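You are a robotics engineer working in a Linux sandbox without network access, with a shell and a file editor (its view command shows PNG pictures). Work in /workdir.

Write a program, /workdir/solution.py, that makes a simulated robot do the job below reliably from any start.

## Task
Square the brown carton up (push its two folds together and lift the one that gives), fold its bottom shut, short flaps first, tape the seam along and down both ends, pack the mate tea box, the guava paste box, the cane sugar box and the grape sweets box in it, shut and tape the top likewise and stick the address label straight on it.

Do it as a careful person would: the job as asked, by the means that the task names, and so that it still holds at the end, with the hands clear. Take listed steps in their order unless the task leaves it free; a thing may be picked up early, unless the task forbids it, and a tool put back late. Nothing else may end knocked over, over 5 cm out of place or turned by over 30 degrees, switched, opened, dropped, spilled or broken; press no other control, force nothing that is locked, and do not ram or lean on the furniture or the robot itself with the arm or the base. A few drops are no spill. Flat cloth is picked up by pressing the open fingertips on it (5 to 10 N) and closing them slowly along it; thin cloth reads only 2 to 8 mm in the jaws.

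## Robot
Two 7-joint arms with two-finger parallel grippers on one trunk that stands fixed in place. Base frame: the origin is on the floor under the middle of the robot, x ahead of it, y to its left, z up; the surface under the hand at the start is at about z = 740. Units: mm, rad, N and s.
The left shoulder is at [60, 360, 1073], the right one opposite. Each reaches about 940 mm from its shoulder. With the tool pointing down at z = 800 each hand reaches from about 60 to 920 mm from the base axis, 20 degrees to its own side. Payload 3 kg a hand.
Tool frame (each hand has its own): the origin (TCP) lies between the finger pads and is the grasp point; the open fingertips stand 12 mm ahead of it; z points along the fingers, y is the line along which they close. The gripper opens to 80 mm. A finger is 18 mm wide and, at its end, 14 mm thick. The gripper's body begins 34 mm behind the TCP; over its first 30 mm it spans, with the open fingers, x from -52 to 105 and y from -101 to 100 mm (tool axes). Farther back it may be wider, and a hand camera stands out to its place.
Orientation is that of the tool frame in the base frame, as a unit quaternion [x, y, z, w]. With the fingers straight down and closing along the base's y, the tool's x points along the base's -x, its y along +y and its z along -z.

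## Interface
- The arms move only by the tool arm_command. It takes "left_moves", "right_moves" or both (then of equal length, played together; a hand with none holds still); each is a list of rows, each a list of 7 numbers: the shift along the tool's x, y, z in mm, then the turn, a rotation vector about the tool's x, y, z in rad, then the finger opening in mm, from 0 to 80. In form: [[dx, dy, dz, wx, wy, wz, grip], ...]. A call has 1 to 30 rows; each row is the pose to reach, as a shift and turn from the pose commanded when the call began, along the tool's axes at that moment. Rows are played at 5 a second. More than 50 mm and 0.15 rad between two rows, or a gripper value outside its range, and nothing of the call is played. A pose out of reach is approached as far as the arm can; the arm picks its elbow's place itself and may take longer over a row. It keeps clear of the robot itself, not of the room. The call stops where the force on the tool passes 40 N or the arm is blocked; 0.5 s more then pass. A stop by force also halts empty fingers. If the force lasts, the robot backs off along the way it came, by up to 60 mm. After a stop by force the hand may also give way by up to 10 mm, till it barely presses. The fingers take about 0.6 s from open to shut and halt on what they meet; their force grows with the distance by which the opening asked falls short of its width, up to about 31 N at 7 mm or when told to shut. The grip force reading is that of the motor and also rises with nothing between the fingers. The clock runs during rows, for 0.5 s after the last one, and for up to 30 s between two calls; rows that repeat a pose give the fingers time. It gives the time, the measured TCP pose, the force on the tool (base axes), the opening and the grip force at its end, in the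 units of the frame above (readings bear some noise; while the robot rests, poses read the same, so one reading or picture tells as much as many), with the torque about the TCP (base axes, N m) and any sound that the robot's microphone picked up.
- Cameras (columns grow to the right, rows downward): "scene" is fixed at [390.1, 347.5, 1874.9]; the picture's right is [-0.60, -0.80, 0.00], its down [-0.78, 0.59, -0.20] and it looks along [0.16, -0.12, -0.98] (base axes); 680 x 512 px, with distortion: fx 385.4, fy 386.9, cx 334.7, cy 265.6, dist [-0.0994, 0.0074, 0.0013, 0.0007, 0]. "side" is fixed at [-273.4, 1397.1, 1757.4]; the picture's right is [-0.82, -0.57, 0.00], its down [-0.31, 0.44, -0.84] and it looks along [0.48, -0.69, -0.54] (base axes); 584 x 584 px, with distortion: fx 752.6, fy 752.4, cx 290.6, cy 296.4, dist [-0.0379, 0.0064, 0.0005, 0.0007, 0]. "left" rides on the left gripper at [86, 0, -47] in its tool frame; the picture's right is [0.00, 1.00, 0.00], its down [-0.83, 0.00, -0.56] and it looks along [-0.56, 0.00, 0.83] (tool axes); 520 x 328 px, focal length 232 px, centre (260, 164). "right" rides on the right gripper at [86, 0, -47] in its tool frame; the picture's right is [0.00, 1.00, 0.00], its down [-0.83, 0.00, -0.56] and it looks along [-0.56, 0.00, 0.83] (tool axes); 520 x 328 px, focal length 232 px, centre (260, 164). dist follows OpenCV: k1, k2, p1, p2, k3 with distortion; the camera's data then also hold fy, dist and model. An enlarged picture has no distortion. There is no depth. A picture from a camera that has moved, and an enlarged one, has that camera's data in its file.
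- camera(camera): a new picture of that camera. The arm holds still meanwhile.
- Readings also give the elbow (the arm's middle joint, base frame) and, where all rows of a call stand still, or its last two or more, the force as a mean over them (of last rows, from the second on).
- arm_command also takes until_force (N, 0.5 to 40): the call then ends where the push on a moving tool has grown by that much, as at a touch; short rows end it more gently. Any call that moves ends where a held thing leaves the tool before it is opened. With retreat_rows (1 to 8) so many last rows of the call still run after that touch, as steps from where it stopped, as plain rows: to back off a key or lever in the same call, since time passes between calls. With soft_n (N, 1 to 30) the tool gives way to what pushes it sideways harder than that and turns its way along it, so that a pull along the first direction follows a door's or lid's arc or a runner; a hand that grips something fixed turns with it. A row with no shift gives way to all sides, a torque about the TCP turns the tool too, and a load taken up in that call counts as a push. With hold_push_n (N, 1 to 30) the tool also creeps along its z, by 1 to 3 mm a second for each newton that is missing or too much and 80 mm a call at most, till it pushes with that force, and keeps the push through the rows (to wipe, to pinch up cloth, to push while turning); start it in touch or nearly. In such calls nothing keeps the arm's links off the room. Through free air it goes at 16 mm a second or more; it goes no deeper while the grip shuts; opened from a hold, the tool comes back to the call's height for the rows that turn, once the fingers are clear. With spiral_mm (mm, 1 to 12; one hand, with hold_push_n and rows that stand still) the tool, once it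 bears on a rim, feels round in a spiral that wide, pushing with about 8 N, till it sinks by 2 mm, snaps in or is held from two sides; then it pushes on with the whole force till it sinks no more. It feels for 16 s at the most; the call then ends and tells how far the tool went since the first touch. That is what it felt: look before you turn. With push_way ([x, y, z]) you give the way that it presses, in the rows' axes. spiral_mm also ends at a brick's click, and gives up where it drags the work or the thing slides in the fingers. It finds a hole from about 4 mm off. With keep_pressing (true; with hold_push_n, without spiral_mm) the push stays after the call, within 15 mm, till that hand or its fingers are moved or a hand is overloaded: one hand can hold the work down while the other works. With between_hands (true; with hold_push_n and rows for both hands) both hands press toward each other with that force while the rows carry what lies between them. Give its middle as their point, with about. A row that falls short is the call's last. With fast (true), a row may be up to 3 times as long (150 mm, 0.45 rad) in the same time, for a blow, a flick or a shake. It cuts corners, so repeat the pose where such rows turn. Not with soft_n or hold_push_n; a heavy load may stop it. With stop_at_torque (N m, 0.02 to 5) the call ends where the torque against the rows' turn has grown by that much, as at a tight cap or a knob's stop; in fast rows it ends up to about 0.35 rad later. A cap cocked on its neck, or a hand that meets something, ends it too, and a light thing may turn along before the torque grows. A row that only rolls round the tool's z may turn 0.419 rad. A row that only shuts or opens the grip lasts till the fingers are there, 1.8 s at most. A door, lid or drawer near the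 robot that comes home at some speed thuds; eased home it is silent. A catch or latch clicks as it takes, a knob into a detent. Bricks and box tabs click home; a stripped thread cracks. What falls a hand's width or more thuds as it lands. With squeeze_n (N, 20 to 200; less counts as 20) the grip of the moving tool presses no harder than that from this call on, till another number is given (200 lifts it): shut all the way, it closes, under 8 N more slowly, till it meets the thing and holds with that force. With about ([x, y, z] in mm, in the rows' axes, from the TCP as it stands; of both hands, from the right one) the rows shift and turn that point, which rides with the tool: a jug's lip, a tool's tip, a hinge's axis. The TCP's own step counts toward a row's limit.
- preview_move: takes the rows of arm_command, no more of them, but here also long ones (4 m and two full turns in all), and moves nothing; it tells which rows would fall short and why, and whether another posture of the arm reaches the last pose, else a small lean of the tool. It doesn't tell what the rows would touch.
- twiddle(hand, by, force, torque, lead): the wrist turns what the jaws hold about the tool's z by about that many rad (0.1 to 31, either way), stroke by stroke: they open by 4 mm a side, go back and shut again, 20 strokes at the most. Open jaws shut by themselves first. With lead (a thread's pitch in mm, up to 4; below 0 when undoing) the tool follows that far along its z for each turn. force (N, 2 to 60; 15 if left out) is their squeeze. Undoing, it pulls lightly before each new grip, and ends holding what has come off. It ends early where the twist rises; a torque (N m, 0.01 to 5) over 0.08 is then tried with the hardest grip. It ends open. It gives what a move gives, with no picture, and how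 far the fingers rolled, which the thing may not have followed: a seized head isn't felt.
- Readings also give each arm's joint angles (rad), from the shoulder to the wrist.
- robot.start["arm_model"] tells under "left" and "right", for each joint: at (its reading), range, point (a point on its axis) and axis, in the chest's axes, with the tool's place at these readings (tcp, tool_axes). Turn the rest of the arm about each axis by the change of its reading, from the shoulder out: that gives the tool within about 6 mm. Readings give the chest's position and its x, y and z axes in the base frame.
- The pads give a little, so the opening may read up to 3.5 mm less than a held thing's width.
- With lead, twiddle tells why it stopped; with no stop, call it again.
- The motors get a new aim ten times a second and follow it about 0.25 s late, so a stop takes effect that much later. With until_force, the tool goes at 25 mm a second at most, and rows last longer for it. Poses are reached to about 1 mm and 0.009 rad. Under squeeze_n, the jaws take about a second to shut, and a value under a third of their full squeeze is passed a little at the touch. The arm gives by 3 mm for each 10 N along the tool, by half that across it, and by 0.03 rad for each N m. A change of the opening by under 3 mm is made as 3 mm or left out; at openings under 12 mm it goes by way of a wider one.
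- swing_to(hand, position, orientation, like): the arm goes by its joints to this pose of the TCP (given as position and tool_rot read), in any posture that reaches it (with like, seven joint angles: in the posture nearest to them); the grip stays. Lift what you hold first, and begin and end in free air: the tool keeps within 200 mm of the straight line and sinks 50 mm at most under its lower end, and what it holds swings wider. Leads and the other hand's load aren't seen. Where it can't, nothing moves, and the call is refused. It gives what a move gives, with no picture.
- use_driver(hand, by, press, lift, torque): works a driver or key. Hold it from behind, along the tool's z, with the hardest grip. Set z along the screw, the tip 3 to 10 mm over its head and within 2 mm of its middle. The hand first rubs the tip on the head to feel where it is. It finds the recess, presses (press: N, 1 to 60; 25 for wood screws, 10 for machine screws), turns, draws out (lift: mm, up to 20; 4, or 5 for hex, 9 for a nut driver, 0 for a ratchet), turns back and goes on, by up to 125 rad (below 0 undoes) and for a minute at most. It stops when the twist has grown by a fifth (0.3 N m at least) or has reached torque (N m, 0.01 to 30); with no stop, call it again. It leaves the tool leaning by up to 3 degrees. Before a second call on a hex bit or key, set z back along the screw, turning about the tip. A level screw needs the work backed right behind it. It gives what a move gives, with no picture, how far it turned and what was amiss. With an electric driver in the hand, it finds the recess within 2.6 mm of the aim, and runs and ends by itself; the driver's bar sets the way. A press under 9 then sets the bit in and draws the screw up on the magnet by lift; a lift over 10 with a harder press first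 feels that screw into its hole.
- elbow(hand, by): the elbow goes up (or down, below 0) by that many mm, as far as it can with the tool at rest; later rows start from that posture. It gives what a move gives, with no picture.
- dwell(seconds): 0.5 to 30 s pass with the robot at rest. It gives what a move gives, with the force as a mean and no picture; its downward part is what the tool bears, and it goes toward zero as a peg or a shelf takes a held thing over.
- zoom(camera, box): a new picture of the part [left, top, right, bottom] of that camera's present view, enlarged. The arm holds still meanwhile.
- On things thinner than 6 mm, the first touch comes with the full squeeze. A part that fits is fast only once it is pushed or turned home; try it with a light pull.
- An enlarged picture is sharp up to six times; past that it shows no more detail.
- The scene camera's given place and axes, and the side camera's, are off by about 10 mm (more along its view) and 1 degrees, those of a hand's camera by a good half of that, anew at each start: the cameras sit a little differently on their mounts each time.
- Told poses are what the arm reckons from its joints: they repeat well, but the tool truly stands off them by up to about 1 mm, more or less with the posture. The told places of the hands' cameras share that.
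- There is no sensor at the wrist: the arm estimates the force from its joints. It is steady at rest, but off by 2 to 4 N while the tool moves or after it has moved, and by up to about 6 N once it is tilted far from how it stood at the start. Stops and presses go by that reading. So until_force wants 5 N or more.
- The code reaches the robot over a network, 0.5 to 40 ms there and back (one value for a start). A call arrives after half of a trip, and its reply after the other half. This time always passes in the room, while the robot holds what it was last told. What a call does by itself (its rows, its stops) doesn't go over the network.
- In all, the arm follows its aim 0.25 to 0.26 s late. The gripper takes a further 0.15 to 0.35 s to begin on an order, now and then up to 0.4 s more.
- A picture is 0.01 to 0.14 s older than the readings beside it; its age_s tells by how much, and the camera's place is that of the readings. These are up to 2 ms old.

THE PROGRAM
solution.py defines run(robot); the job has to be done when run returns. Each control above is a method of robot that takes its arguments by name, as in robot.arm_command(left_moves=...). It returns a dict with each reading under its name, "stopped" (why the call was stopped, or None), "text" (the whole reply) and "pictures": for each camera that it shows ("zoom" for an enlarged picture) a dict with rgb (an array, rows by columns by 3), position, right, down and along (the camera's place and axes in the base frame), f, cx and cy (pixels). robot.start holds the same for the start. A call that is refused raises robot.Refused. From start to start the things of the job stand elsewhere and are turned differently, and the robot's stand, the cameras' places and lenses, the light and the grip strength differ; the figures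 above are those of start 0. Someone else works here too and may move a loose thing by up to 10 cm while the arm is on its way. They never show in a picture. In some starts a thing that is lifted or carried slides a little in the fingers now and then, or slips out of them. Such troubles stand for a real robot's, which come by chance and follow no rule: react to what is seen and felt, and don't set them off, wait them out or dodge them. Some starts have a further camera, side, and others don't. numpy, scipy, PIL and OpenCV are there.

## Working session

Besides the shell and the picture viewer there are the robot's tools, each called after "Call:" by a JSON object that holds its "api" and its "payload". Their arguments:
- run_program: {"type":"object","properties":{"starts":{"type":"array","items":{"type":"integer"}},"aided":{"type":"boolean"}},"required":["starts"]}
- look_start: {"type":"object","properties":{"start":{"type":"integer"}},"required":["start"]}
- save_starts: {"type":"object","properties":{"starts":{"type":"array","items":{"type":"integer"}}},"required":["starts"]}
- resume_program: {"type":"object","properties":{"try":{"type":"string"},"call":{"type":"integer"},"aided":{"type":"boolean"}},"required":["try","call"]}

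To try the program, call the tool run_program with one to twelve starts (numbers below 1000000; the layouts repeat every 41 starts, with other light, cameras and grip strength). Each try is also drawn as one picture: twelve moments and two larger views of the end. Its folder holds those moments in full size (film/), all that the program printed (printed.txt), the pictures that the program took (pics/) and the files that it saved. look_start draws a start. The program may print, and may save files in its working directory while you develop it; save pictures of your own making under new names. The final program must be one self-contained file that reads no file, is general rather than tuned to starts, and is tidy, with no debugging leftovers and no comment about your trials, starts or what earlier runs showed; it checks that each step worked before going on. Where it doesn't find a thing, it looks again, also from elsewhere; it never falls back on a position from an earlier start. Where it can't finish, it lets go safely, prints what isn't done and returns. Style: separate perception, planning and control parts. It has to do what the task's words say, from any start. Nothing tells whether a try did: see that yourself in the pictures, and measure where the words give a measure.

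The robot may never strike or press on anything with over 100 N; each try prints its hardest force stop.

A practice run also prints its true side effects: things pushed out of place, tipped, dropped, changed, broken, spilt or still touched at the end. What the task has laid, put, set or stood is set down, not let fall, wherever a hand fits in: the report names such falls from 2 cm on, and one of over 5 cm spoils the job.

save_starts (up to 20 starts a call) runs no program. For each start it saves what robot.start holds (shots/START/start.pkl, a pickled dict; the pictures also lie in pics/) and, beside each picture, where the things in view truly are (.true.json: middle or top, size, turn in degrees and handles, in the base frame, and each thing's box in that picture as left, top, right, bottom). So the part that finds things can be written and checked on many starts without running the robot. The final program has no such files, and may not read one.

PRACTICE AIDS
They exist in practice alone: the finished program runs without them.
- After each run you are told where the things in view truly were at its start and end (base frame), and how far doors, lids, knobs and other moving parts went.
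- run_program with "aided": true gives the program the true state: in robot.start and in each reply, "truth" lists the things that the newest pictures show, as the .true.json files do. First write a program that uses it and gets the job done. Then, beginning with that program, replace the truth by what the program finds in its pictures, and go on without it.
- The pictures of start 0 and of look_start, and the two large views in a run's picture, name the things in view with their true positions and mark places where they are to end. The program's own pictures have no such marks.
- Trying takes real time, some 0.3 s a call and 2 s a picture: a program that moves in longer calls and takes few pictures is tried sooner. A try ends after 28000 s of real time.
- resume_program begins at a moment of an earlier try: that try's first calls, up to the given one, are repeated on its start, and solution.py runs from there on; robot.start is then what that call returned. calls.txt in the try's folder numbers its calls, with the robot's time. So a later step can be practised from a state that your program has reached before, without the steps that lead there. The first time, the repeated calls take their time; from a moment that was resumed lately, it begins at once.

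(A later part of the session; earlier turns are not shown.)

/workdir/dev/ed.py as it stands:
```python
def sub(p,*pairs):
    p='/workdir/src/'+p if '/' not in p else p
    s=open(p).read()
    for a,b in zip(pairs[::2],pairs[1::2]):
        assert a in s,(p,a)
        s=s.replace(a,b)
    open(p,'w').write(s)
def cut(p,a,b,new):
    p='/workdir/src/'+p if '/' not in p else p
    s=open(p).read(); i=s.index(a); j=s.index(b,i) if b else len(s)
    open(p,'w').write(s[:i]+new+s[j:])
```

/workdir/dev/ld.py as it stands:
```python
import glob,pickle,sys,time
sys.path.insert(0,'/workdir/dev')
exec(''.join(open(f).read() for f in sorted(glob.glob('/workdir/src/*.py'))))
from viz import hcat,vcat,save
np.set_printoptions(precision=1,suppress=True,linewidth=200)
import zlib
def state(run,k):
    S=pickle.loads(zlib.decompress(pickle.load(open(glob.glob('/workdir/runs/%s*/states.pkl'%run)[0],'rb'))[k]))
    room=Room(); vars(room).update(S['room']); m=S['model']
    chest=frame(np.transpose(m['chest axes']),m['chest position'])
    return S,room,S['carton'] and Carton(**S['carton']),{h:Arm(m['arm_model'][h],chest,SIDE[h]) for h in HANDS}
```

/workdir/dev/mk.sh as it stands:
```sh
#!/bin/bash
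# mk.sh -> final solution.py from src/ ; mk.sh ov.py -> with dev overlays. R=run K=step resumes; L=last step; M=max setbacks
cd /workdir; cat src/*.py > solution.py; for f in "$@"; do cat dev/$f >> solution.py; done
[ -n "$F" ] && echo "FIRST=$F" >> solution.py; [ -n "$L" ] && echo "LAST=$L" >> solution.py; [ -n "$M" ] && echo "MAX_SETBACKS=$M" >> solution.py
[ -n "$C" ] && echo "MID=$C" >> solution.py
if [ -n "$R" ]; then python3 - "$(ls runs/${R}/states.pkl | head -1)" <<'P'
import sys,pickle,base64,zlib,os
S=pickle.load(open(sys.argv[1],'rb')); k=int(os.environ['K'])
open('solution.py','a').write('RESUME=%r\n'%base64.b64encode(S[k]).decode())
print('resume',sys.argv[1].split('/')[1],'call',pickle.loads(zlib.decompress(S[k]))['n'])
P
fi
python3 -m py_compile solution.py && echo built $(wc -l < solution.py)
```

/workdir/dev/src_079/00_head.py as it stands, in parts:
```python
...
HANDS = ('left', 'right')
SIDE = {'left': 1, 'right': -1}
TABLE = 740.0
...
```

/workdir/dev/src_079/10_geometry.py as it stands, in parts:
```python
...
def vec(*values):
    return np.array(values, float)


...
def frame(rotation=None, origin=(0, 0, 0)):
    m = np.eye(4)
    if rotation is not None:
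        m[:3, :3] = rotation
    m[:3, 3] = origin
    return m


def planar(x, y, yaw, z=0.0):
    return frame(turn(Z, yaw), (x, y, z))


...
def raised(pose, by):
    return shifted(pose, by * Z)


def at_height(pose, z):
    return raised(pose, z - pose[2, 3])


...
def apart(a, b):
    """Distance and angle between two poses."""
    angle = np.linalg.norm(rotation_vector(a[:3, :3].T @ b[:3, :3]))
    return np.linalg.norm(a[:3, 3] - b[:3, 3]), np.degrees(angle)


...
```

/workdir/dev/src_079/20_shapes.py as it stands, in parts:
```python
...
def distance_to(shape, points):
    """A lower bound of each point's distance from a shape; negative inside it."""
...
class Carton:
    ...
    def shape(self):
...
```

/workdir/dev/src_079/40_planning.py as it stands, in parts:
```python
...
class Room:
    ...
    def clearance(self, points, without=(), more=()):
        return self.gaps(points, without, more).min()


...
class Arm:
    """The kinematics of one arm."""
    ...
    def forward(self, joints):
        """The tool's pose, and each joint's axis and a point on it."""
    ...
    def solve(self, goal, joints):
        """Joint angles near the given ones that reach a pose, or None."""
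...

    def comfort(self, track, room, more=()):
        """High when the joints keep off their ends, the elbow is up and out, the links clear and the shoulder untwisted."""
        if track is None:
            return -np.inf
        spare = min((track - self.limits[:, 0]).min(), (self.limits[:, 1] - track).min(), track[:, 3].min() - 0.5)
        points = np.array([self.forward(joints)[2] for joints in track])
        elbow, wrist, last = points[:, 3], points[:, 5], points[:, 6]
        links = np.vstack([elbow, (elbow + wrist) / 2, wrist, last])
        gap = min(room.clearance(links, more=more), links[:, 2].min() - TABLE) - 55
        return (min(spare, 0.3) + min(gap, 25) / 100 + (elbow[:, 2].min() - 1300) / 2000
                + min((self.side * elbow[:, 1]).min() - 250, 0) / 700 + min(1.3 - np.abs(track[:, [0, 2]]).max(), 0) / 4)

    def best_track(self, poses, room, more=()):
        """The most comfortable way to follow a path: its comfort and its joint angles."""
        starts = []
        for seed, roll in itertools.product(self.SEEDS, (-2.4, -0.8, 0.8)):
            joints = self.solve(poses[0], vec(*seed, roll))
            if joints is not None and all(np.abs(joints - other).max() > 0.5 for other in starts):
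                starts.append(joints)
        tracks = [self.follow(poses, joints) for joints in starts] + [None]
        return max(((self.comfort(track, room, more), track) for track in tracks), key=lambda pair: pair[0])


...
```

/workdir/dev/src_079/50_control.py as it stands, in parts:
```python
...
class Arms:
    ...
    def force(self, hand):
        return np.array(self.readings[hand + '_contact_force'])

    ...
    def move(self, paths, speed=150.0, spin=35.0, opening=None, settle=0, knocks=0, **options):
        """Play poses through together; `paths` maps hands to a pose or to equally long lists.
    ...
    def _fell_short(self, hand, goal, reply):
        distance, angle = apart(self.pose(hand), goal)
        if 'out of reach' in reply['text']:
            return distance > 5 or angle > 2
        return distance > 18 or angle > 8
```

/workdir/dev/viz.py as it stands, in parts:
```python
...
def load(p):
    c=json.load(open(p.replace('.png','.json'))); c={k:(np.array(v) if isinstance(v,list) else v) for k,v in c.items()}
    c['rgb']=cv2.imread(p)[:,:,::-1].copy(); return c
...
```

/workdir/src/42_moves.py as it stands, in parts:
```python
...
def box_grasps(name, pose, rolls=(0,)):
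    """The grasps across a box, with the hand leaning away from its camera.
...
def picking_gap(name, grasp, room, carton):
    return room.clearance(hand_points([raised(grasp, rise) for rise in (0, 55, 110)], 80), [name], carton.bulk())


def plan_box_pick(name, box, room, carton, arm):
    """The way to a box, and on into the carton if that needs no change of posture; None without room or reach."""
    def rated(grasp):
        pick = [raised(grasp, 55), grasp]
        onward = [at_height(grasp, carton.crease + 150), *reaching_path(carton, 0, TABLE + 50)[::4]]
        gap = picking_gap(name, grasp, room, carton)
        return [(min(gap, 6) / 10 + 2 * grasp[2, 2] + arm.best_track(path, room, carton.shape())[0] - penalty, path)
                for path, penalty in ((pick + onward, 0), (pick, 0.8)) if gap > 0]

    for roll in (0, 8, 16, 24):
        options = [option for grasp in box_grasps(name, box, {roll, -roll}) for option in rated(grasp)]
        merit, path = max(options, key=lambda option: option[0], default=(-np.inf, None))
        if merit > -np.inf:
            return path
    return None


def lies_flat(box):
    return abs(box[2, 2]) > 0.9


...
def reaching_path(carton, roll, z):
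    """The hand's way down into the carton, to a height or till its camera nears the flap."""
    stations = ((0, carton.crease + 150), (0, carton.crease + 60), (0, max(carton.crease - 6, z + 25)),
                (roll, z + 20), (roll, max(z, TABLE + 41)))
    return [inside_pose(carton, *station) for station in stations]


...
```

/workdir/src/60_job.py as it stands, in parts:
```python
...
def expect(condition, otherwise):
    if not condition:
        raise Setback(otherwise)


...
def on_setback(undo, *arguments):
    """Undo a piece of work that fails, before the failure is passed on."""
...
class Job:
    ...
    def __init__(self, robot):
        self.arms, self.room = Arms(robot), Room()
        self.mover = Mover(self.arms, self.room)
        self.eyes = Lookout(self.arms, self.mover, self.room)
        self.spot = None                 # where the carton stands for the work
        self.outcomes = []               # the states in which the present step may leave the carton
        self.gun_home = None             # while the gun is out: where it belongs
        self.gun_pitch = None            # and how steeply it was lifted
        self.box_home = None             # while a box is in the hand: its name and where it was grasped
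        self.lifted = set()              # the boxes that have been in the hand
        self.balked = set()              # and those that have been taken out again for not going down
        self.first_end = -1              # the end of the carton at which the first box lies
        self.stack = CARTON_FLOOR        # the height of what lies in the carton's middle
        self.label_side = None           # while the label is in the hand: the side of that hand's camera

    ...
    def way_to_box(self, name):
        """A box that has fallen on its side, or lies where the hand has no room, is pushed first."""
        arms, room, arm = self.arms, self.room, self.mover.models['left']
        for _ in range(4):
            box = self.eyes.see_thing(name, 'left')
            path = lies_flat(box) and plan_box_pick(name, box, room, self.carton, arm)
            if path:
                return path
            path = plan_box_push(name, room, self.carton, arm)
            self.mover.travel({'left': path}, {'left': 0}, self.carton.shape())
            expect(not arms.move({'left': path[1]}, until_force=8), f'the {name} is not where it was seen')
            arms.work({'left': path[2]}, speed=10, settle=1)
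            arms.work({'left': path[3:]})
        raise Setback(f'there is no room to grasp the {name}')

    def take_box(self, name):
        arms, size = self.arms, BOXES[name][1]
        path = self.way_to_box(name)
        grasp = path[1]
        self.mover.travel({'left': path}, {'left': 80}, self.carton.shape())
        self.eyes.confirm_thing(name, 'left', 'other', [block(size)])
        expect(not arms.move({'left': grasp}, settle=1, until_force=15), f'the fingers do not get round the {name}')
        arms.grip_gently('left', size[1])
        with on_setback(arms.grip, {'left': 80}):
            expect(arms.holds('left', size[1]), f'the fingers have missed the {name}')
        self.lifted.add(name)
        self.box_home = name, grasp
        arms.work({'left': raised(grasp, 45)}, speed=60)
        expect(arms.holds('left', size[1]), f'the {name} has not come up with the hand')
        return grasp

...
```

View /workdir/runs/079_start29/film.png

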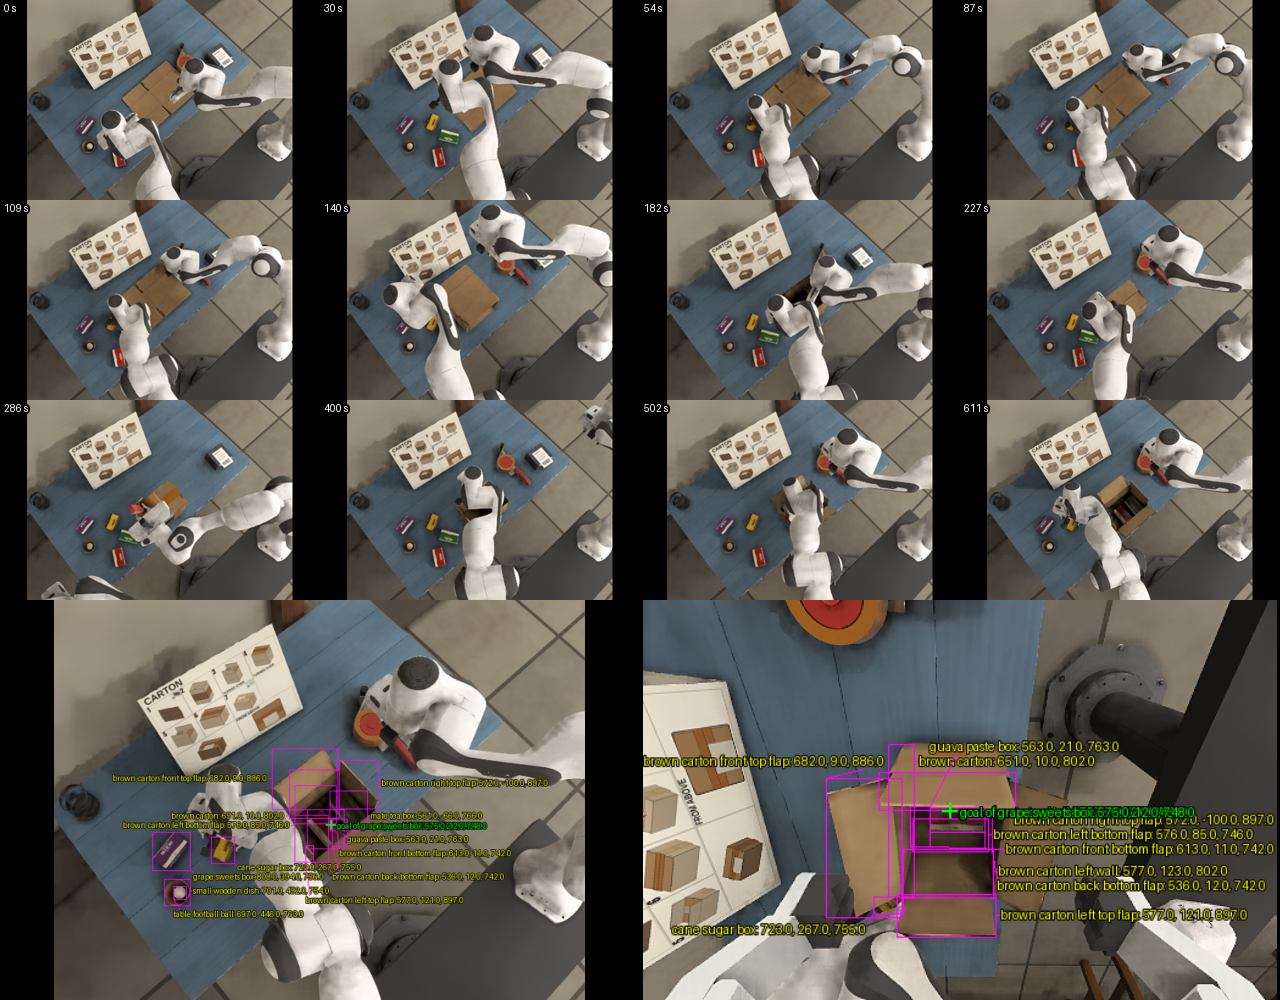

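```bash
cd /workdir; cat > /tmp/a.py <<'E'
exec(open('dev/ld.py').read())
S,room,carton,arms=state('079_start29',11)
arm=arms['left']; name='cane sugar box'
box=planar(723,266,118,755); room.things[name]=box
print(carton.frame[:3,3],carton.flaps)
def linkgaps(j):
    p=arm.forward(j)[2]
    L=np.vstack([np.linspace(p[3],p[5],7),p[6]])
    return distance_to(carton.shape(),L), p
for g in box_grasps(name,box):
    pick=[raised(g,55),g]
    onward = [at_height(g, carton.crease + 150), *reaching_path(carton, 0, TABLE + 50)[::4]]
    for path in (pick+onward,pick):
        c,t=arm.best_track(path,room,carton.shape())
        if t is None: print('none'); continue
        d,p=linkgaps(t[1])
        print(g[:3,2]*100,'gap %.0f'%picking_gap(name,g,room,carton),'comf %.2f'%c,t[1],d,p[3],p[5],p[6])
path=plan_box_pick(name,box,room,carton,arm); g=path[1]; print(g[:3,3],g[:3,2]*100,len(path))
j=arm.solve(raised(g,25),vec(0.3,0.85,-0.2,1.4,-0.2,1.2,-0.8)); print(j,*linkgaps(j))
print(arm.points, arm.axes)
E
python3 /tmp/a.py; grep -h "forearm\|blocked" runs/0[5-7]*/log.txt | sed -E 's/\|.*stopped/ stopped/' | cut -c1-200 | head -30
```

```text
[575.   11.1 802.3] (np.float64(-49.921228030341695), np.float64(-54.58004343585671), np.float64(-1.4860144627049847), np.float64(3.233567449534062))
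[-20.6  38.7 -89.9] gap 31 comf 0.13 [ 0.1  1.   0.2  1.4 -0.5  1.2 -0.6] [227.1 182.9 187.4 154.4 128.9 116.  103.  113.1] [ 364.4  320.8 1185.2] [689.5 227.5 985.5] [740.7 232.5 856.9]
[-20.6  38.7 -89.9] gap 31 comf 0.49 [ 0.1  1.   0.2  1.4 -0.5  1.2 -0.6] [227.1 182.9 187.4 154.4 128.9 116.  103.  113.1] [ 364.4  320.8 1185.2] [689.5 227.5 985.5] [740.7 232.5 856.9]
[ 20.6 -38.7 -89.9] gap 17 comf 0.09 [ 0.3  0.8 -0.2  1.8  1.1  0.5  1.3] [279.2 214.5 184.1 169.  155.9 156.3 156.8 178.8] [ 335.9  296.5 1236.2] [617.7 283.  963. ] [705.3 299.5 856.9]
[ 20.6 -38.7 -89.9] gap 17 comf 0.52 [ 0.3  0.8 -0.2  1.8  1.1  0.5  1.3] [279.2 214.5 184.1 169.  155.9 156.3 156.8 178.8] [ 335.9  296.5 1236.2] [617.7 283.  963. ] [705.3 299.5 856.9]
[-14.5  27.3 -95.1] gap 29 comf 0.14 [ 0.   0.9  0.2  1.5 -0.5  1.  -0.6] [243.6 198.3 192.3 164.9 150.  138.7 127.3 124.2] [ 358.2  336.5 1204.5] [673.8 252.2 986.3] [734.6 243.9 862.1]
[-14.5  27.3 -95.1] gap 29 comf 0.50 [ 0.   0.9  0.2  1.5 -0.5  1.  -0.6] [243.6 198.3 192.3 164.9 150.  138.7 127.3 124.2] [ 358.2  336.5 1204.5] [673.8 252.2 986.3] [734.6 243.9 862.1]
[ 14.5 -27.3 -95.1] gap 21 comf 0.06 [ 0.4  0.8 -0.3  1.8  0.9  0.6  1.5] [279.4 214.5 182.2 167.9 141.7 143.7 145.7 167.5] [ 332.5  276.1 1232.5] [620.5 271.8 965.4] [711.4 288.1 862.1]
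[ 14.5 -27.3 -95.1] gap 21 comf 0.52 [ 0.4  0.8 -0.3  1.8  0.9  0.6  1.5] [279.4 214.5 182.2 167.9 141.7 143.7 145.7 167.5] [ 332.5  276.1 1232.5] [620.5 271.8 965.4] [711.4 288.1 862.1]
[720.2 271.3 767. ] [-20.6  38.7 -89.9] 5
[ 0.4  0.9 -0.2  1.4 -0.2  1.1 -0.7] [250.  188.3 194.4 172.3 139.6 106.9  89.7 112.4] [[  60.2  360.2 1073.1]
 [  60.2  360.2 1073.1]
 [ 294.9  272.9 1265.9]
 [ 346.4  269.6 1201.6]
 [ 682.9  214.9 1006.6]
 [ 682.9  214.9 1006.6]
 [ 740.7  232.5  881.9]]
[[  60.2  360.2 1073.1]
 [  60.2  360.2 1073.1]
 [  47.7  361.7 1388.8]
 [ 129.   348.3 1392.1]
 [ 488.6  289.6 1245.4]
 [ 488.6  289.6 1245.4]
 [ 575.5  275.4 1138.4]] [[ 0.   0.  -1. ]
 [ 0.1  1.   0. ]
 [ 0.  -0.  -1. ]
 [ 0.2  1.   0. ]
 [-0.8  0.1  0.6]
 [ 0.2  1.   0. ]
 [-0.  -0.   1. ]]
#192 287s _run_module_as_main/stand_back L[652 128 967] F[-1.1  1.9  0.5] w72  stopped in row 5 (left hand): the arm was blocked; the commanded pose is now the measured one GUN droop 3 dx -2 dz 1 f43
#235 387s put_in/reach_down L[560 -28 803] F[ 0.1 -1.5 -0.7] w55  stopped in row 8 (left hand): the arm was blocked (hand on something outside); the commanded pose is now the measured one
#234 393s put_in/reach_down L[642  30 800] F[-0.6  1.5 -1.3] w55  stopped in row 10 (left hand): the arm was blocked (hand on something outside); the commanded pose is now the measured one
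#233 380s put_in/reach_down L[624 -12 810] F[-0.3  0.2 -2. ] w55  stopped in row 6 (left hand): the arm was blocked (hand on something outside); the commanded pose is now the measured one
#102 141s fold_long_flaps/travel L[ 657  -38 1179] F[ 0.  -0.4 -0.1] w80 q[ 0.1  0.8  1.1  0.9 -0.8  1.8 -2.5] R[ 474  -95 1178] F[ 1.9  1.4 -0.9] w80 q[ 0.4 -0.2  0.1  2.   0.   1.3  0.7]  stopped in
   SETBACK stopped in row 14 (left hand): the arm was blocked (arm near the other arm); the commanded pose is now the measured one
#245 392s _run_module_as_main/pack L[623 -13 809] F[ 0.4 -1.1 -2. ] w55  stopped in row 3 (left hand): the arm was blocked (hand on something outside); the commanded pose is now the measured one
#236 382s put_in/grip L[624 -14 796] F[ 0.3 -0.2  0.1] w62  stopped in row 1 (left hand): the arm was blocked (hand on something outside); the commanded pose is now the measured one
   SETBACK stopped in row 1 (left hand): the arm was blocked (hand on something outside); the commanded pose is now the measured one
#587 865s carry_between_hands/travel L[438 151 861] F[2.2 0.  5.5] w36 q[ 0.5  0.5 -0.4  2.7  2.1  1.8 -2. ] R[ 528 -186  869] F[1.8 0.7 3.3] w36 q[ 0.4  0.8 -0.5  2.1  1.6  2.  -1.7]  stopped in row 
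   SETBACK stopped in row 9 (right hand): the arm was blocked (hand on something outside); the commanded pose is now the measured one
#394 577s pack/take_box L[726 268 790] F[ 0.3 -2.1 -1.2] w80  stopped in row 2 (left hand): the arm was blocked (forearm on something outside); the commanded pose is now the measured one
#410 594s pack/take_box L[727 268 790] F[-0.9  0.2 -0.4] w80  stopped in row 2 (left hand): the arm was blocked (forearm on something outside); the commanded pose is now the measured one
#426 611s pack/take_box L[728 267 791] F[-0.1 -0.2 -0.3] w80  stopped in row 2 (left hand): the arm was blocked (forearm on something outside); the commanded pose is now the measured one
#255 413s put_in/reach_down L[578  13 796] F[-0.9  0.  -3.6] w55  stopped in row 10 (left hand): the arm was blocked (hand on something outside); the commanded pose is now the measured one
```

```bash
cd /workdir; cat > /tmp/a.py <<'E'
exec(open('dev/ld.py').read())
import viz
st=pickle.load(open('shots/0/start.pkl','rb'))
chest=frame(np.transpose(st['chest axes']),st['chest position'])
ims=[]
for cam in ('scene','side'):
    c=st['pictures'][cam]; im=np.ascontiguousarray(c['rgb'][...,::-1]).astype(np.uint8); k=2 if cam=='scene' else 1.5
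    im=cv2.resize(im,None,fx=k,fy=k)
    R=np.c_[c['right'],c['down'],c['along']]
    def proj(p):
        l=(np.array(p)-c['position'])@R
        uv,_=cv2.projectPoints(l[None].astype(float),np.zeros(3),np.zeros(3),np.array([[c['f'],0,c['cx']],[0,c.get('fy',c['f']),c['cy']],[0,0,1.]]),np.array(c.get('dist',[0]*5),float))
        return tuple((uv.ravel()*k).astype(int).tolist())
    for h in HANDS:
        a=Arm(st['arm_model'][h],chest,SIDE[h]); _,ax,p=a.forward(a.at)
        for u,v in ((p[1],p[3]),(p[3],p[5]),(p[5],p[6])): cv2.line(im,proj(u),proj(v),(0,0,255),1)
        for s,col in ((-1,(0,200,0)),(1,(255,0,0))):
            for d in (55,90,125): cv2.circle(im,proj(p[5]+s*d*ax[5]),3,col,-1)
    ims.append(im)
cv2.imwrite('dev/m.png',np.hstack([ims[0][250:1024,300:1100][:774],ims[1][:774,:876]]))
E
python3 /tmp/a.py
```

```text
(no output)
```

View /workdir/dev/m.png

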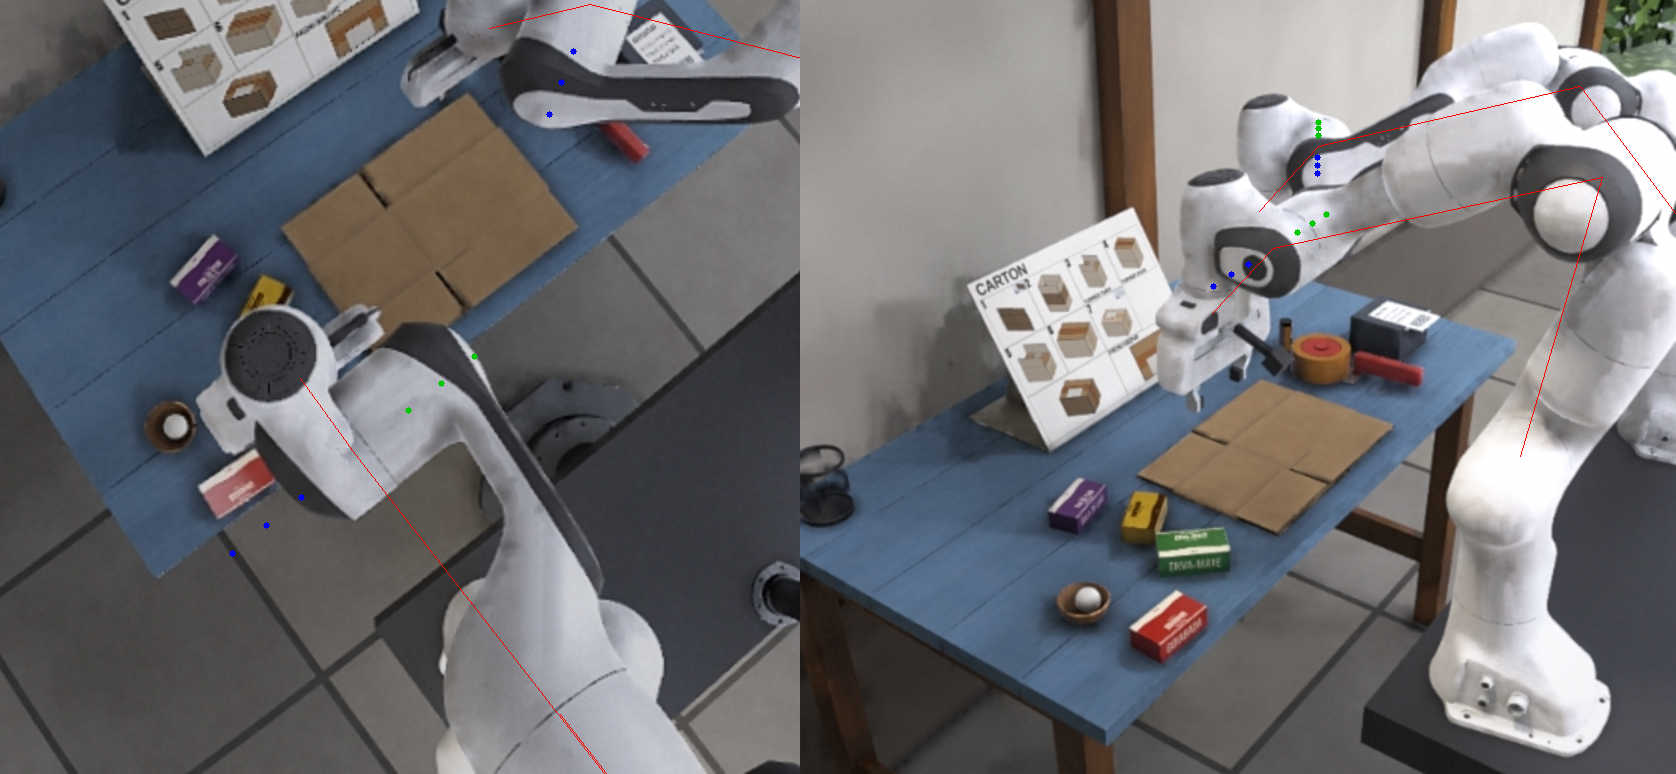

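```bash
cd /workdir; cat > /tmp/e.py <<'E'
exec(open('dev/ed.py').read())
cut('40_planning.py','    def comfort(self','    def best_track(','''    def link_gap(self, track, room, more=()):
        """How far the links keep off the room; at the wrist the forearm bulges to the inner side."""
        links = []
        for joints in track:
            _, axes, points = self.forward(joints)
            elbow, wrist, last = points[[3, 5, 6]]
            bulge = wrist - 75 * self.side * axes[5]
            links += [elbow, (elbow + wrist) / 2, wrist, last, bulge, bulge + (elbow - bulge) / 4]
        links = np.array(links)
        return min(room.clearance(links, more=more), links[:, 2].min() - TABLE) - 55

    def comfort(self, track, room, more=()):
        """High with the joints off their ends, the links clear, the elbow up and out and the shoulder untwisted."""
        if track is None:
            return -np.inf
        spare = min((track - self.limits[:, 0]).min(), (self.limits[:, 1] - track).min(), track[:, 3].min() - 0.5)
        elbow = np.array([self.forward(joints)[2][3] for joints in track])
        return (min(spare, 0.3) + min(self.link_gap(track, room, more), 25) / 100 + (elbow[:, 2].min() - 1300) / 2000
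                + min((self.side * elbow[:, 1]).min() - 250, 0) / 700 + min(1.3 - np.abs(track[:, [0, 2]]).max(), 0) / 4)

''')
E
python3 /tmp/e.py; cat > /tmp/a.py <<'E'
exec(open('dev/ld.py').read())
S,room,carton,arms=state('079_start29',11)
arm=arms['left']; name='cane sugar box'
box=planar(723,266,118,755); room.things[name]=box
for g in box_grasps(name,box):
    pick=[raised(g,55),g]
    onward = [at_height(g, carton.crease + 150), *reaching_path(carton, 0, TABLE + 50)[::4]]
    for path in (pick+onward,pick):
        c,t=arm.best_track(path,room,carton.shape())
        if t is None: print('none'); continue
        print(g[:3,2]*100,'gap %.0f'%picking_gap(name,g,room,carton),'comf %.2f'%c,t[1],'pick %.0f all %.0f'%(arm.link_gap(t[:2],room,carton.shape()),arm.link_gap(t,room,carton.shape())),t[-1])
g=box_grasps(name,box)[0]
j=arm.solve(raised(g,23),vec(0.35,0.85,-0.2,1.4,-0.2,1.2,-0.8)); print(j,arm.link_gap([j],room,carton.shape()))
E
python3 /tmp/a.py; grep -A3 "raise_elbow" runs/079_start29/log.txt | cut -c1-200 | head -12
```

```text
[-20.6  38.7 -89.9] gap 31 comf 0.09 [ 0.1  1.   0.2  1.4 -0.5  1.2 -0.6] pick -15 all -15 [0.3 0.8 0.3 1.6 0.  1.1 0.5]
[-20.6  38.7 -89.9] gap 31 comf 0.10 [ 0.1  1.   0.2  1.4 -0.5  1.2 -0.6] pick -15 all -15 [ 0.1  1.   0.2  1.4 -0.5  1.2 -0.6]
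[ 20.6 -38.7 -89.9] gap 17 comf 0.09 [ 0.3  0.8 -0.2  1.8  1.1  0.5  1.3] pick 32 all -11 [ 0.6  0.8 -0.1  1.6  0.3  1.2  0.3]
[ 20.6 -38.7 -89.9] gap 17 comf 0.52 [ 0.3  0.8 -0.2  1.8  1.1  0.5  1.3] pick 32 all 32 [ 0.3  0.8 -0.2  1.8  1.1  0.5  1.3]
[-14.5  27.3 -95.1] gap 29 comf 0.14 [ 0.   0.9  0.2  1.5 -0.5  1.  -0.6] pick 7 all -11 [0.3 0.8 0.3 1.6 0.  1.1 0.5]
[-14.5  27.3 -95.1] gap 29 comf 0.32 [ 0.   0.9  0.2  1.5 -0.5  1.  -0.6] pick 7 all 7 [ 0.   0.9  0.2  1.5 -0.5  1.  -0.6]
[ 14.5 -27.3 -95.1] gap 21 comf 0.06 [ 0.4  0.8 -0.3  1.8  0.9  0.6  1.5] pick 30 all -11 [ 0.7  0.8 -0.2  1.6  0.4  1.2  0.3]
[ 14.5 -27.3 -95.1] gap 21 comf 0.52 [ 0.4  0.8 -0.3  1.8  0.9  0.6  1.5] pick 30 all 30 [ 0.4  0.8 -0.3  1.8  0.9  0.6  1.5]
[ 0.4  0.9 -0.2  1.4 -0.2  1.1 -0.7] -7.044025660562056
#327 478s reach_down/raise_elbow elbow L[560  14 923] F[ 0.  -0.5 -1.7] w55 q[0.5 0.6 0.1 1.6 0.2 1.4 0.4] | C[654  12 802] y-92 t90 w90 bb=90 bt=-54 fb=90 ft=-54 lb=91 rb=91  left hand out of reach, 
#328 483s put_in/reach_down L[559 -11 807] F[ 0.1  2.3 -1.1] w55 | C[654  12 802] y-92 t90 w90 bb=90 bt=-54 fb=90 ft=-54 lb=91 rb=91 
#329 486s put_in/reach_down L[559 -11 795] F[ 0.8  1.  -0.8] w55 | C[653  12 802] y-92 t90 w90 bb=90 bt=-54 fb=90 ft=-54 lb=91 rb=91 stopped in row 9 (left hand): the force on the tool changed by as m
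#330 487s let_box_go/grip L[559 -11 795] F[ 0.5  1.6 -0.1] w62 | C[653  12 802] y-92 t90 w90 bb=90 bt=-54 fb=90 ft=-54 lb=90 rb=90 
--
#368 540s reach_down/raise_elbow elbow L[558  12 923] F[-0.4  0.2 -3. ] w53 q[0.5 0.6 0.  1.6 0.2 1.4 0.4] | C[652  10 802] y-91 t90 w90 bb=90 bt=-54 fb=90 ft=-53 lb=90 rb=90  left hand out of reach, 
#369 546s put_in/reach_down L[558  19 798] F[-0.3  0.2 -1.9] w53 | C[652  10 802] y-91 t90 w90 bb=90 bt=-54 fb=90 ft=-53 lb=90 rb=90 
#370 548s put_in/reach_down L[558  19 783] F[ 0.6 -0.4  1.1] w53 | C[652  10 802] y-91 t90 w90 bb=90 bt=-54 fb=90 ft=-53 lb=90 rb=90 
#371 550s let_box_go/grip L[558  18 782] F[ 0.3 -0.2  4.5] w60 | C[652  10 802] y-91 t90 w90 bb=90 bt=-54 fb=90 ft=-53 lb=90 rb=90 
```

```bash
cd /workdir; cat > /tmp/e.py <<'E'
exec(open('dev/ed.py').read())
cut('42_moves.py','def plan_box_pick(','def lies_flat(','''def plan_box_pick(name, box, room, carton, arm, failed=()):
    """The way to a box, and on into the carton if that needs no change of posture; None without room or reach."""
    def rated(grasp):
        pick = [raised(grasp, 55), grasp]
        onward = [at_height(grasp, carton.crease + 150), *reaching_path(carton, 0, TABLE + 50)[::4]]
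        gap = picking_gap(name, grasp, room, carton)
        merit = min(gap, 6) / 10 + 2 * grasp[2, 2] - sum(max(apart(grasp, other)) < 5 for other in failed)
        for path, penalty in ((pick + onward, 0), (pick, 0.8)) if gap > 0 else ():
            comfort, track = arm.best_track(path, room, carton.shape())
            links = -np.inf if track is None else arm.link_gap(track[:2], room, carton.shape())
            if links > -5:
                yield merit + comfort + min(links, 15) / 40 - penalty, path

    for roll in (0, 8, 16, 24):
        options = [option for grasp in box_grasps(name, box, {roll, -roll}) for option in rated(grasp)]
        if options:
            return max(options, key=lambda option: option[0])[1]
    return None


''')
sub('60_job.py','''plan_box_pick(name, box, room, self.carton, arm)
            if path''','''plan_box_pick(name, box, room, self.carton, arm, self.failed_grasps)
            if path''')
sub('60_job.py','''        expect(not arms.move({'left': grasp}, settle=1, until_force=15), f'the fingers do not get round the {name}')
''','''        with on_setback(self.failed_grasps.append, grasp):
            expect(not arms.move({'left': grasp}, settle=1, until_force=15), f'the fingers do not get round the {name}')
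''')
sub('60_job.py','''        self.lifted = set() ''','''        self.failed_grasps = []          # on boxes, for the arm or the fingers meeting something
        self.lifted = set() ''')
sub('50_control.py','''        return distance > 18 or angle > 8''','''        return distance > 18 + 0.3 * np.linalg.norm(self.force(hand)) or angle > 8''')
E
python3 /tmp/e.py; cat dev/fk.sh; (G=20 timeout 560 dev/fk.sh 29 26 31 6 0 1 2 4 5 7 9 10 12 13 14 27 35 36 37 38 2>&1 | cut -c1-400)
```

```text
#!/bin/bash
# fk.sh layouts... : offline kinematic check on two processors
cd /workdir; a=(); b=(); i=0; for n in "$@"; do if ((i++ % 2)); then a+=($n); else b+=($n); fi; done
python3 dev/fake.py ${a[@]} > /tmp/f1 2>&1 & python3 dev/fake.py ${b[@]} > /tmp/f2 2>&1; wait; cat /tmp/f1 /tmp/f2 | sed 's/edge [0-9]* foot [0-9]* //' | sort -n | cut -c1-${W:-420}
0 spot [575.  30.] t752 sw8 cpu31 [tapbot:r j5 0.0] [tapbot:swing with load 0.0] [stilab:swing with load 0.0]
1 spot [590.  30.] t750 sw7 cpu31 [tapbot:r j5 0.0] [tapbot:swing with load 0.0] [paccansug:l stretch 0.5] [taptop:r j5 0.0] [stilab:swing with load 0.0]
2 spot [575.  15.] t756 sw5 cpu31 [tapbot:r j5 0.0] [stilab:swing with load 0.0]
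4 spot [575.  30.] t758 sw6 cpu29 [tapbot:r j5 0.0] [laydow:r gap 0.8] [taptop:r j5 0.0]
5 spot [590.   0.] t765 sw3 cpu31 [tapbot:r j5 0.0]
6 spot [575.  15.] t749 sw4 cpu32 [tapbot:r j5 0.0] [pacmattea:l gap 1.6] [paccansug:l stretch 0.5]
7 spot [560. -75.] t769 sw6 cpu31 [stilab:swing with load 0.0]
9 spot [575.  15.] t767 sw6 cpu31 [tapbot:r j5 0.0] [taptop:r j5 0.0] [stilab:swing with load 0.0]
10 spot [575.   0.] t751 sw5 cpu29 [tapbot:r j5 0.0] [taptop:r j5 0.0]
12 spot [575.  15.] t764 sw5 cpu33 [tapbot:r j5 0.0] [taptop:r j5 0.0] [stilab:swing with load 0.0]
13 spot [575.   0.] t765 sw9 cpu32 [squ:l gap 1.0] [tapbot:r j5 0.0]
14 spot [575.  30.] t744 sw6 cpu30 [tapbot:r j5 0.0] [tapbot:swing with load 0.0] [taptop:r j5 0.0] [stilab:swing with load 0.0]
26 spot [635.  30.] t743 sw3 cpu31 [tapbot:r j5 0.0] [tapbot:r stretch 0.6] [taptop:r stretch 0.6]
27 spot [545.  60.] t767 sw8 cpu37 [tapbot:r j5 0.0] [stilab:r j5 0.0] [stilab:swing with load 0.0]
29 spot [575.  15.] t767 sw8 cpu30 [tapbot:r j5 0.0] [stilab:swing with load 0.0]
31 spot [635.  30.] t756 sw5 cpu29 [tapbot:r j5 0.0]
35 spot [575.   0.] t760 sw5 cpu31 [tapbot:r j5 0.0] [taptop:r j5 0.0]
36 spot [575.  60.] t758 sw5 cpu31 [tapbot:r j5 0.0] [tapbot:swing with load 0.0] [taptop:r j5 0.0] [stilab:r j4 0.0]
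37 spot [575.  15.] t755 sw4 cpu29 [tapbot:r j5 0.0] [stilab:swing with load 0.0]
38 spot [575.  45.] t766 sw7 cpu36 [tapbot:r j5 0.0] [tapbot:swing with load 0.0] [taptop:r j5 0.0] [stilab:swing with load 0.0]
```

```bash
cd /workdir; M=6 dev/mk.sh ov.py
```

```text
built 2521
```

Call:
{"api": "run_program", "payload": {"starts": [26,31,40,28,29,47,68,35,77,37,38,41], "aided": true}}

```text
start 26: the program ran to its end; ended at 844 s after 512 calls; force stops 0; side effects: none; picture: runs/080_start26/film.png
truly, at the start (base frame, mm): brown carton middle [672.0, 179.0, 742.0], turned -87.0 degrees; mate tea box middle [607.0, 358.0, 759.0], turned -169.0 degrees; brown carton inside top [617.0, 176.0, 818.0], turned -87.0 degrees; guava paste box middle [649.0, 453.0, 757.0], turned 163.0 degrees; cane sugar box middle [758.0, 339.0, 755.0], turned -6.0 degrees; grape sweets box middle [854.0, 493.0, 756.0], turned -62.0 degrees; address label middle [770.0, -413.0, 815.0], turned -73.0 degrees; brown carton left bottom flap middle [575.0, 208.0, 748.0], turned to 0.0 degrees (shut 90.0, open 0.0); brown carton right bottom flap middle [588.0, -11.0, 744.0], turned to -0.0 degrees (shut 90.0, open 0.0); brown carton back bottom flap middle [582.0, 23.0, 751.0], turned to 0.0 degrees (shut 90.0, open 0.0); table football ball middle [722.0, 569.0, 763.0], turned 166.0 degrees; brown carton left wall middle [670.0, 214.0, 748.0], turned to 2.0 degrees (shut 90.0, open 0.0); small wooden dish middle [726.0, 574.0, 754.0], turned -107.0 degrees; brown carton front bottom flap middle [573.0, 173.0, 742.0], turned to 0.0 degrees (shut 90.0, open 0.0); brown carton right wall middle [683.0, -6.0, 744.0], turned to 2.0 degrees (shut 90.0, open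 0.0); brown carton back wall middle [681.0, 29.0, 751.0], turned to 178.0 degrees (shut 90.0, open 0.0)
truly, at the end (base frame, mm): brown carton middle [714.0, 47.0, 802.0], turned -88.0 degrees; mate tea box middle [634.0, -39.0, 766.0], turned -177.0 degrees; brown carton inside top [637.0, 45.0, 748.0], turned -88.0 degrees; guava paste box middle [625.0, 52.0, 760.0], turned -177.0 degrees; cane sugar box middle [622.0, 43.0, 792.0], turned 2.0 degrees; grape sweets box middle [626.0, 42.0, 823.0], turned -177.0 degrees; address label middle [604.0, 46.0, 865.0], turned 2.0 degrees
truly, parts that move: brown carton left bottom flap turns from 90 (shut) to 0 (open) degrees: 0 at the start, 0 to 149.7 on the way, 89.7 at the end; brown carton right bottom flap turns from 90 (shut) to 0 (open) degrees: -0 at the start, -0 to 152.5 on the way, 89.7 at the end; brown carton back bottom flap turns from 90 (shut) to 0 (open) degrees: 0 at the start, -2.5 to 90.3 on the way, 90 at the end; brown carton left wall turns from 90 (shut) to 0 (open) degrees: 2 at the start, 2 to 135 on the way, 89.1 at the end; brown carton front bottom flap turns from 90 (shut) to 0 (open) degrees: 0 at the start, 0 to 90.5 on the way, 90 at the end; brown carton right wall turns from 90 (shut) to 0 (open) degrees: 2 at the start, 2 to 135 on the way, 89.1 at the end; brown carton back wall turns from 90 (shut) to 0 (open) degrees: 178 at the start, 45 to 178 on the way, 90.9 at the end; brown carton left top flap turns from 90 (shut) to 0 (open) degrees: 0 at the start, 0 to 151.8 on the way, 91.8 at the end
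Done.

start 31: the program ran to its end; ended at 906 s after 617 calls; force stops 5, the hardest at 52 N; side effects: none; picture: runs/080_start31/film.png
truly, at the start (base frame, mm): brown carton middle [683.0, 110.0, 742.0], turned -93.0 degrees; mate tea box middle [605.0, 299.0, 759.0], turned 127.0 degrees; brown carton inside top [628.0, 113.0, 818.0], turned -93.0 degrees; guava paste box middle [648.0, 408.0, 757.0], turned 10.0 degrees; cane sugar box middle [795.0, 307.0, 755.0], turned -145.0 degrees; grape sweets box middle [876.0, 426.0, 756.0], turned -45.0 degrees; address label middle [685.0, -471.0, 815.0], turned -78.0 degrees; brown carton back bottom flap middle [577.0, -35.0, 751.0], turned to 0.0 degrees (shut 90.0, open 0.0); brown carton back wall middle [676.0, -40.0, 751.0], turned to 178.0 degrees (shut 90.0, open 0.0); brown carton front bottom flap middle [584.0, 115.0, 742.0], turned to 0.0 degrees (shut 90.0, open 0.0); brown carton back top flap middle [774.0, -44.0, 751.0], turned to 0.0 degrees (shut 90.0, open 0.0); brown carton left bottom flap middle [590.0, 150.0, 748.0], turned to 0.0 degrees (shut 90.0, open 0.0); brown carton left wall middle [685.0, 145.0, 748.0], turned to 2.0 degrees (shut 90.0, open 0.0); red tape gun middle [822.0, -234.0, 769.0], turned 6.0 degrees; brown carton front top flap middle [782.0, 105.0, 742.0], turned to 0.0 degrees (shut 90.0, open 0.0)
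truly, at the end (base frame, mm): brown carton middle [702.0, 280.0, 802.0], turned -87.0 degrees; mate tea box middle [616.0, 197.0, 766.0], turned -3.0 degrees; brown carton inside top [626.0, 276.0, 748.0], turned -87.0 degrees; guava paste box middle [614.0, 280.0, 762.0], turned 3.0 degrees; cane sugar box middle [614.0, 270.0, 794.0], turned 4.0 degrees; grape sweets box middle [614.0, 269.0, 825.0], turned -176.0 degrees; address label middle [685.0, -471.0, 815.0], turned -78.0 degrees; brown carton back top flap middle [580.0, 269.0, 886.0], turned to 53.2 degrees (shut 90.0, open 0.0); brown carton front top flap middle [672.0, 278.0, 886.0], turned to 52.7 degrees (shut 90.0, open 0.0); brown carton left top flap middle [623.0, 347.0, 858.0], turned to 92.2 degrees (shut 90.0, open 0.0); brown carton right top flap middle [629.0, 200.0, 857.0], turned to 93.2 degrees (shut 90.0, open 0.0)
truly, parts that move: brown carton back bottom flap turns from 90 (shut) to 0 (open) degrees: 0 at the start, -2.5 to 90.4 on the way, 90 at the end; brown carton back wall turns from 90 (shut) to 0 (open) degrees: 178 at the start, 45 to 178 on the way, 91.6 at the end; brown carton front bottom flap turns from 90 (shut) to 0 (open) degrees: 0 at the start, 0 to 90.4 on the way, 90 at the end; brown carton back top flap turns from 90 (shut) to 0 (open) degrees: 0 at the start, -91.3 to 90.6 on the way, 53.2 at the end; brown carton left bottom flap turns from 90 (shut) to 0 (open) degrees: 0 at the start, 0 to 150.9 on the way, 89.7 at the end; brown carton left wall turns from 90 (shut) to 0 (open) degrees: 2 at the start, 2 to 135 on the way, 88.4 at the end; brown carton front top flap turns from 90 (shut) to 0 (open) degrees: 0 at the start, -91.7 to 90.3 on the way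, 52.7 at the end; brown carton left top flap turns from 90 (shut) to 0 (open) degrees: 0 at the start, 0 to 152.4 on the way, 92.2 at the end
packing the cane sugar box: stopped in row 7 (left hand): the held thing left the tool; the commanded pose is now the measured one
taping the top: stopped in row 8 (right hand): the held thing left the tool; the commanded pose is now the measured one
taping the top: stopped in row 19 (right hand): the force on the tool passed its limit at 46 N (the readings are from after the stop); the commanded pose is now the measured one
taping the top: the carton is not to be seen
taping the top: the carton is not to be seen
taping the top: the carton is not to be seen
taping the top: the carton is not to be seen
taping the top: the carton is not to be seen
taping the top: the carton is not to be seen
Not done: taping the top, putting the tape gun back, sticking the label on

start 40: the program ran to its end; ended at 872 s after 538 calls; force stops 0; side effects: none; picture: runs/080_start40/film.png
truly, at the start (base frame, mm): brown carton middle [725.0, 105.0, 742.0], turned -90.0 degrees; mate tea box middle [672.0, 318.0, 759.0], turned 41.0 degrees; brown carton inside top [670.0, 105.0, 818.0], turned -90.0 degrees; guava paste box middle [687.0, 415.0, 757.0], turned 1.0 degrees; cane sugar box middle [795.0, 282.0, 755.0], turned 112.0 degrees; grape sweets box middle [825.0, 442.0, 756.0], turned -100.0 degrees; address label middle [644.0, -431.0, 815.0], turned -100.0 degrees; brown carton back bottom flap middle [626.0, -45.0, 751.0], turned to 0.0 degrees (shut 90.0, open 0.0); brown carton left bottom flap middle [630.0, 140.0, 748.0], turned to 0.0 degrees (shut 90.0, open 0.0); brown carton back wall middle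 [725.0, -45.0, 751.0], turned to 178.0 degrees (shut 90.0, open 0.0); brown carton front bottom flap middle [626.0, 105.0, 742.0], turned to 0.0 degrees (shut 90.0, open 0.0); table football ball middle [709.0, 538.0, 763.0], turned -172.0 degrees; brown carton left wall middle [725.0, 140.0, 748.0], turned to 2.0 degrees (shut 90.0, open 0.0); small wooden dish middle [712.0, 544.0, 754.0], turned -86.0 degrees; red tape gun middle [783.0, -218.0, 769.0], turned 5.0 degrees; brown carton back top flap middle [824.0, -45.0, 751.0], turned to 0.0 degrees (shut 90.0, open 0.0)
truly, at the end (base frame, mm): brown carton middle [713.0, 27.0, 802.0], turned -89.0 degrees; mate tea box middle [628.0, -53.0, 766.0], turned 178.0 degrees; brown carton inside top [637.0, 26.0, 748.0], turned -89.0 degrees; guava paste box middle [625.0, 34.0, 762.0], turned -179.0 degrees; cane sugar box middle [627.0, 23.0, 794.0], turned 2.0 degrees; grape sweets box middle [624.0, 23.0, 825.0], turned 1.0 degrees; address label middle [607.0, 31.0, 865.0], turned 1.0 degrees; label feeder middle [669.0, -436.0, 777.0], turned -100.0 degrees
truly, parts that move: brown carton back bottom flap turns from 90 (shut) to 0 (open) degrees: 0 at the start, -2.4 to 90.5 on the way, 90 at the end; brown carton left bottom flap turns from 90 (shut) to 0 (open) degrees: 0 at the start, 0 to 149.9 on the way, 89.7 at the end; brown carton back wall turns from 90 (shut) to 0 (open) degrees: 178 at the start, 45 to 178 on the way, 90.2 at the end; brown carton front bottom flap turns from 90 (shut) to 0 (open) degrees: 0 at the start, 0 to 90.5 on the way, 90 at the end; brown carton left wall turns from 90 (shut) to 0 (open) degrees: 2 at the start, 2 to 135 on the way, 89.8 at the end; brown carton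 back top flap turns from 90 (shut) to 0 (open) degrees: 0 at the start, -92 to 90.7 on the way, 90.6 at the end; brown carton right bottom flap turns from 90 (shut) to 0 (open) degrees: -0 at the start, -0 to 152.7 on the way, 89.9 at the end; brown carton right wall turns from 90 (shut) to 0 (open) degrees: 2 at the start, 2 to 135 on the way, 89.8 at the end
Done.

start 28: the program ran to its end; ended at 1055 s after 646 calls; force stops 0; side effects: none; picture: runs/080_start28/film.png
truly, at the start (base frame, mm): brown carton middle [572.0, -12.0, 742.0], turned -85.0 degrees; mate tea box middle [570.0, 199.0, 759.0], turned -157.0 degrees; brown carton inside top [518.0, -17.0, 818.0], turned -85.0 degrees; guava paste box middle [552.0, 308.0, 757.0], turned -156.0 degrees; cane sugar box middle [733.0, 213.0, 755.0], turned 69.0 degrees; grape sweets box middle [864.0, 249.0, 756.0], turned -95.0 degrees; address label middle [595.0, -565.0, 815.0], turned -100.0 degrees; brown carton back wall middle [586.0, -161.0, 751.0], turned to 178.0 degrees (shut 90.0, open 0.0); brown carton right wall middle [590.0, -196.0, 744.0], turned to 2.0 degrees (shut 90.0, open 0.0); brown carton back bottom flap middle [488.0, -171.0, 751.0], turned to 0.0 degrees (shut 90.0, open 0.0); brown carton right bottom flap middle [495.0, -205.0, 744.0], turned to -0.0 degrees (shut 90.0, open 0.0); brown carton back top flap middle [685.0, -152.0, 751.0], turned to 0.0 degrees (shut 90.0, open 0.0); red tape gun middle [664.0, -332.0, 769.0], turned 6.0 degrees; table football ball middle [692.0, 376.0, 763.0], turned 176.0 degrees; brown carton left wall middle [569.0, 23.0, 748.0], turned to 2.0 degrees (shut 90.0, open 0.0); small wooden dish middle [696.0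, 381.0, 754.0], turned -98.0 degrees
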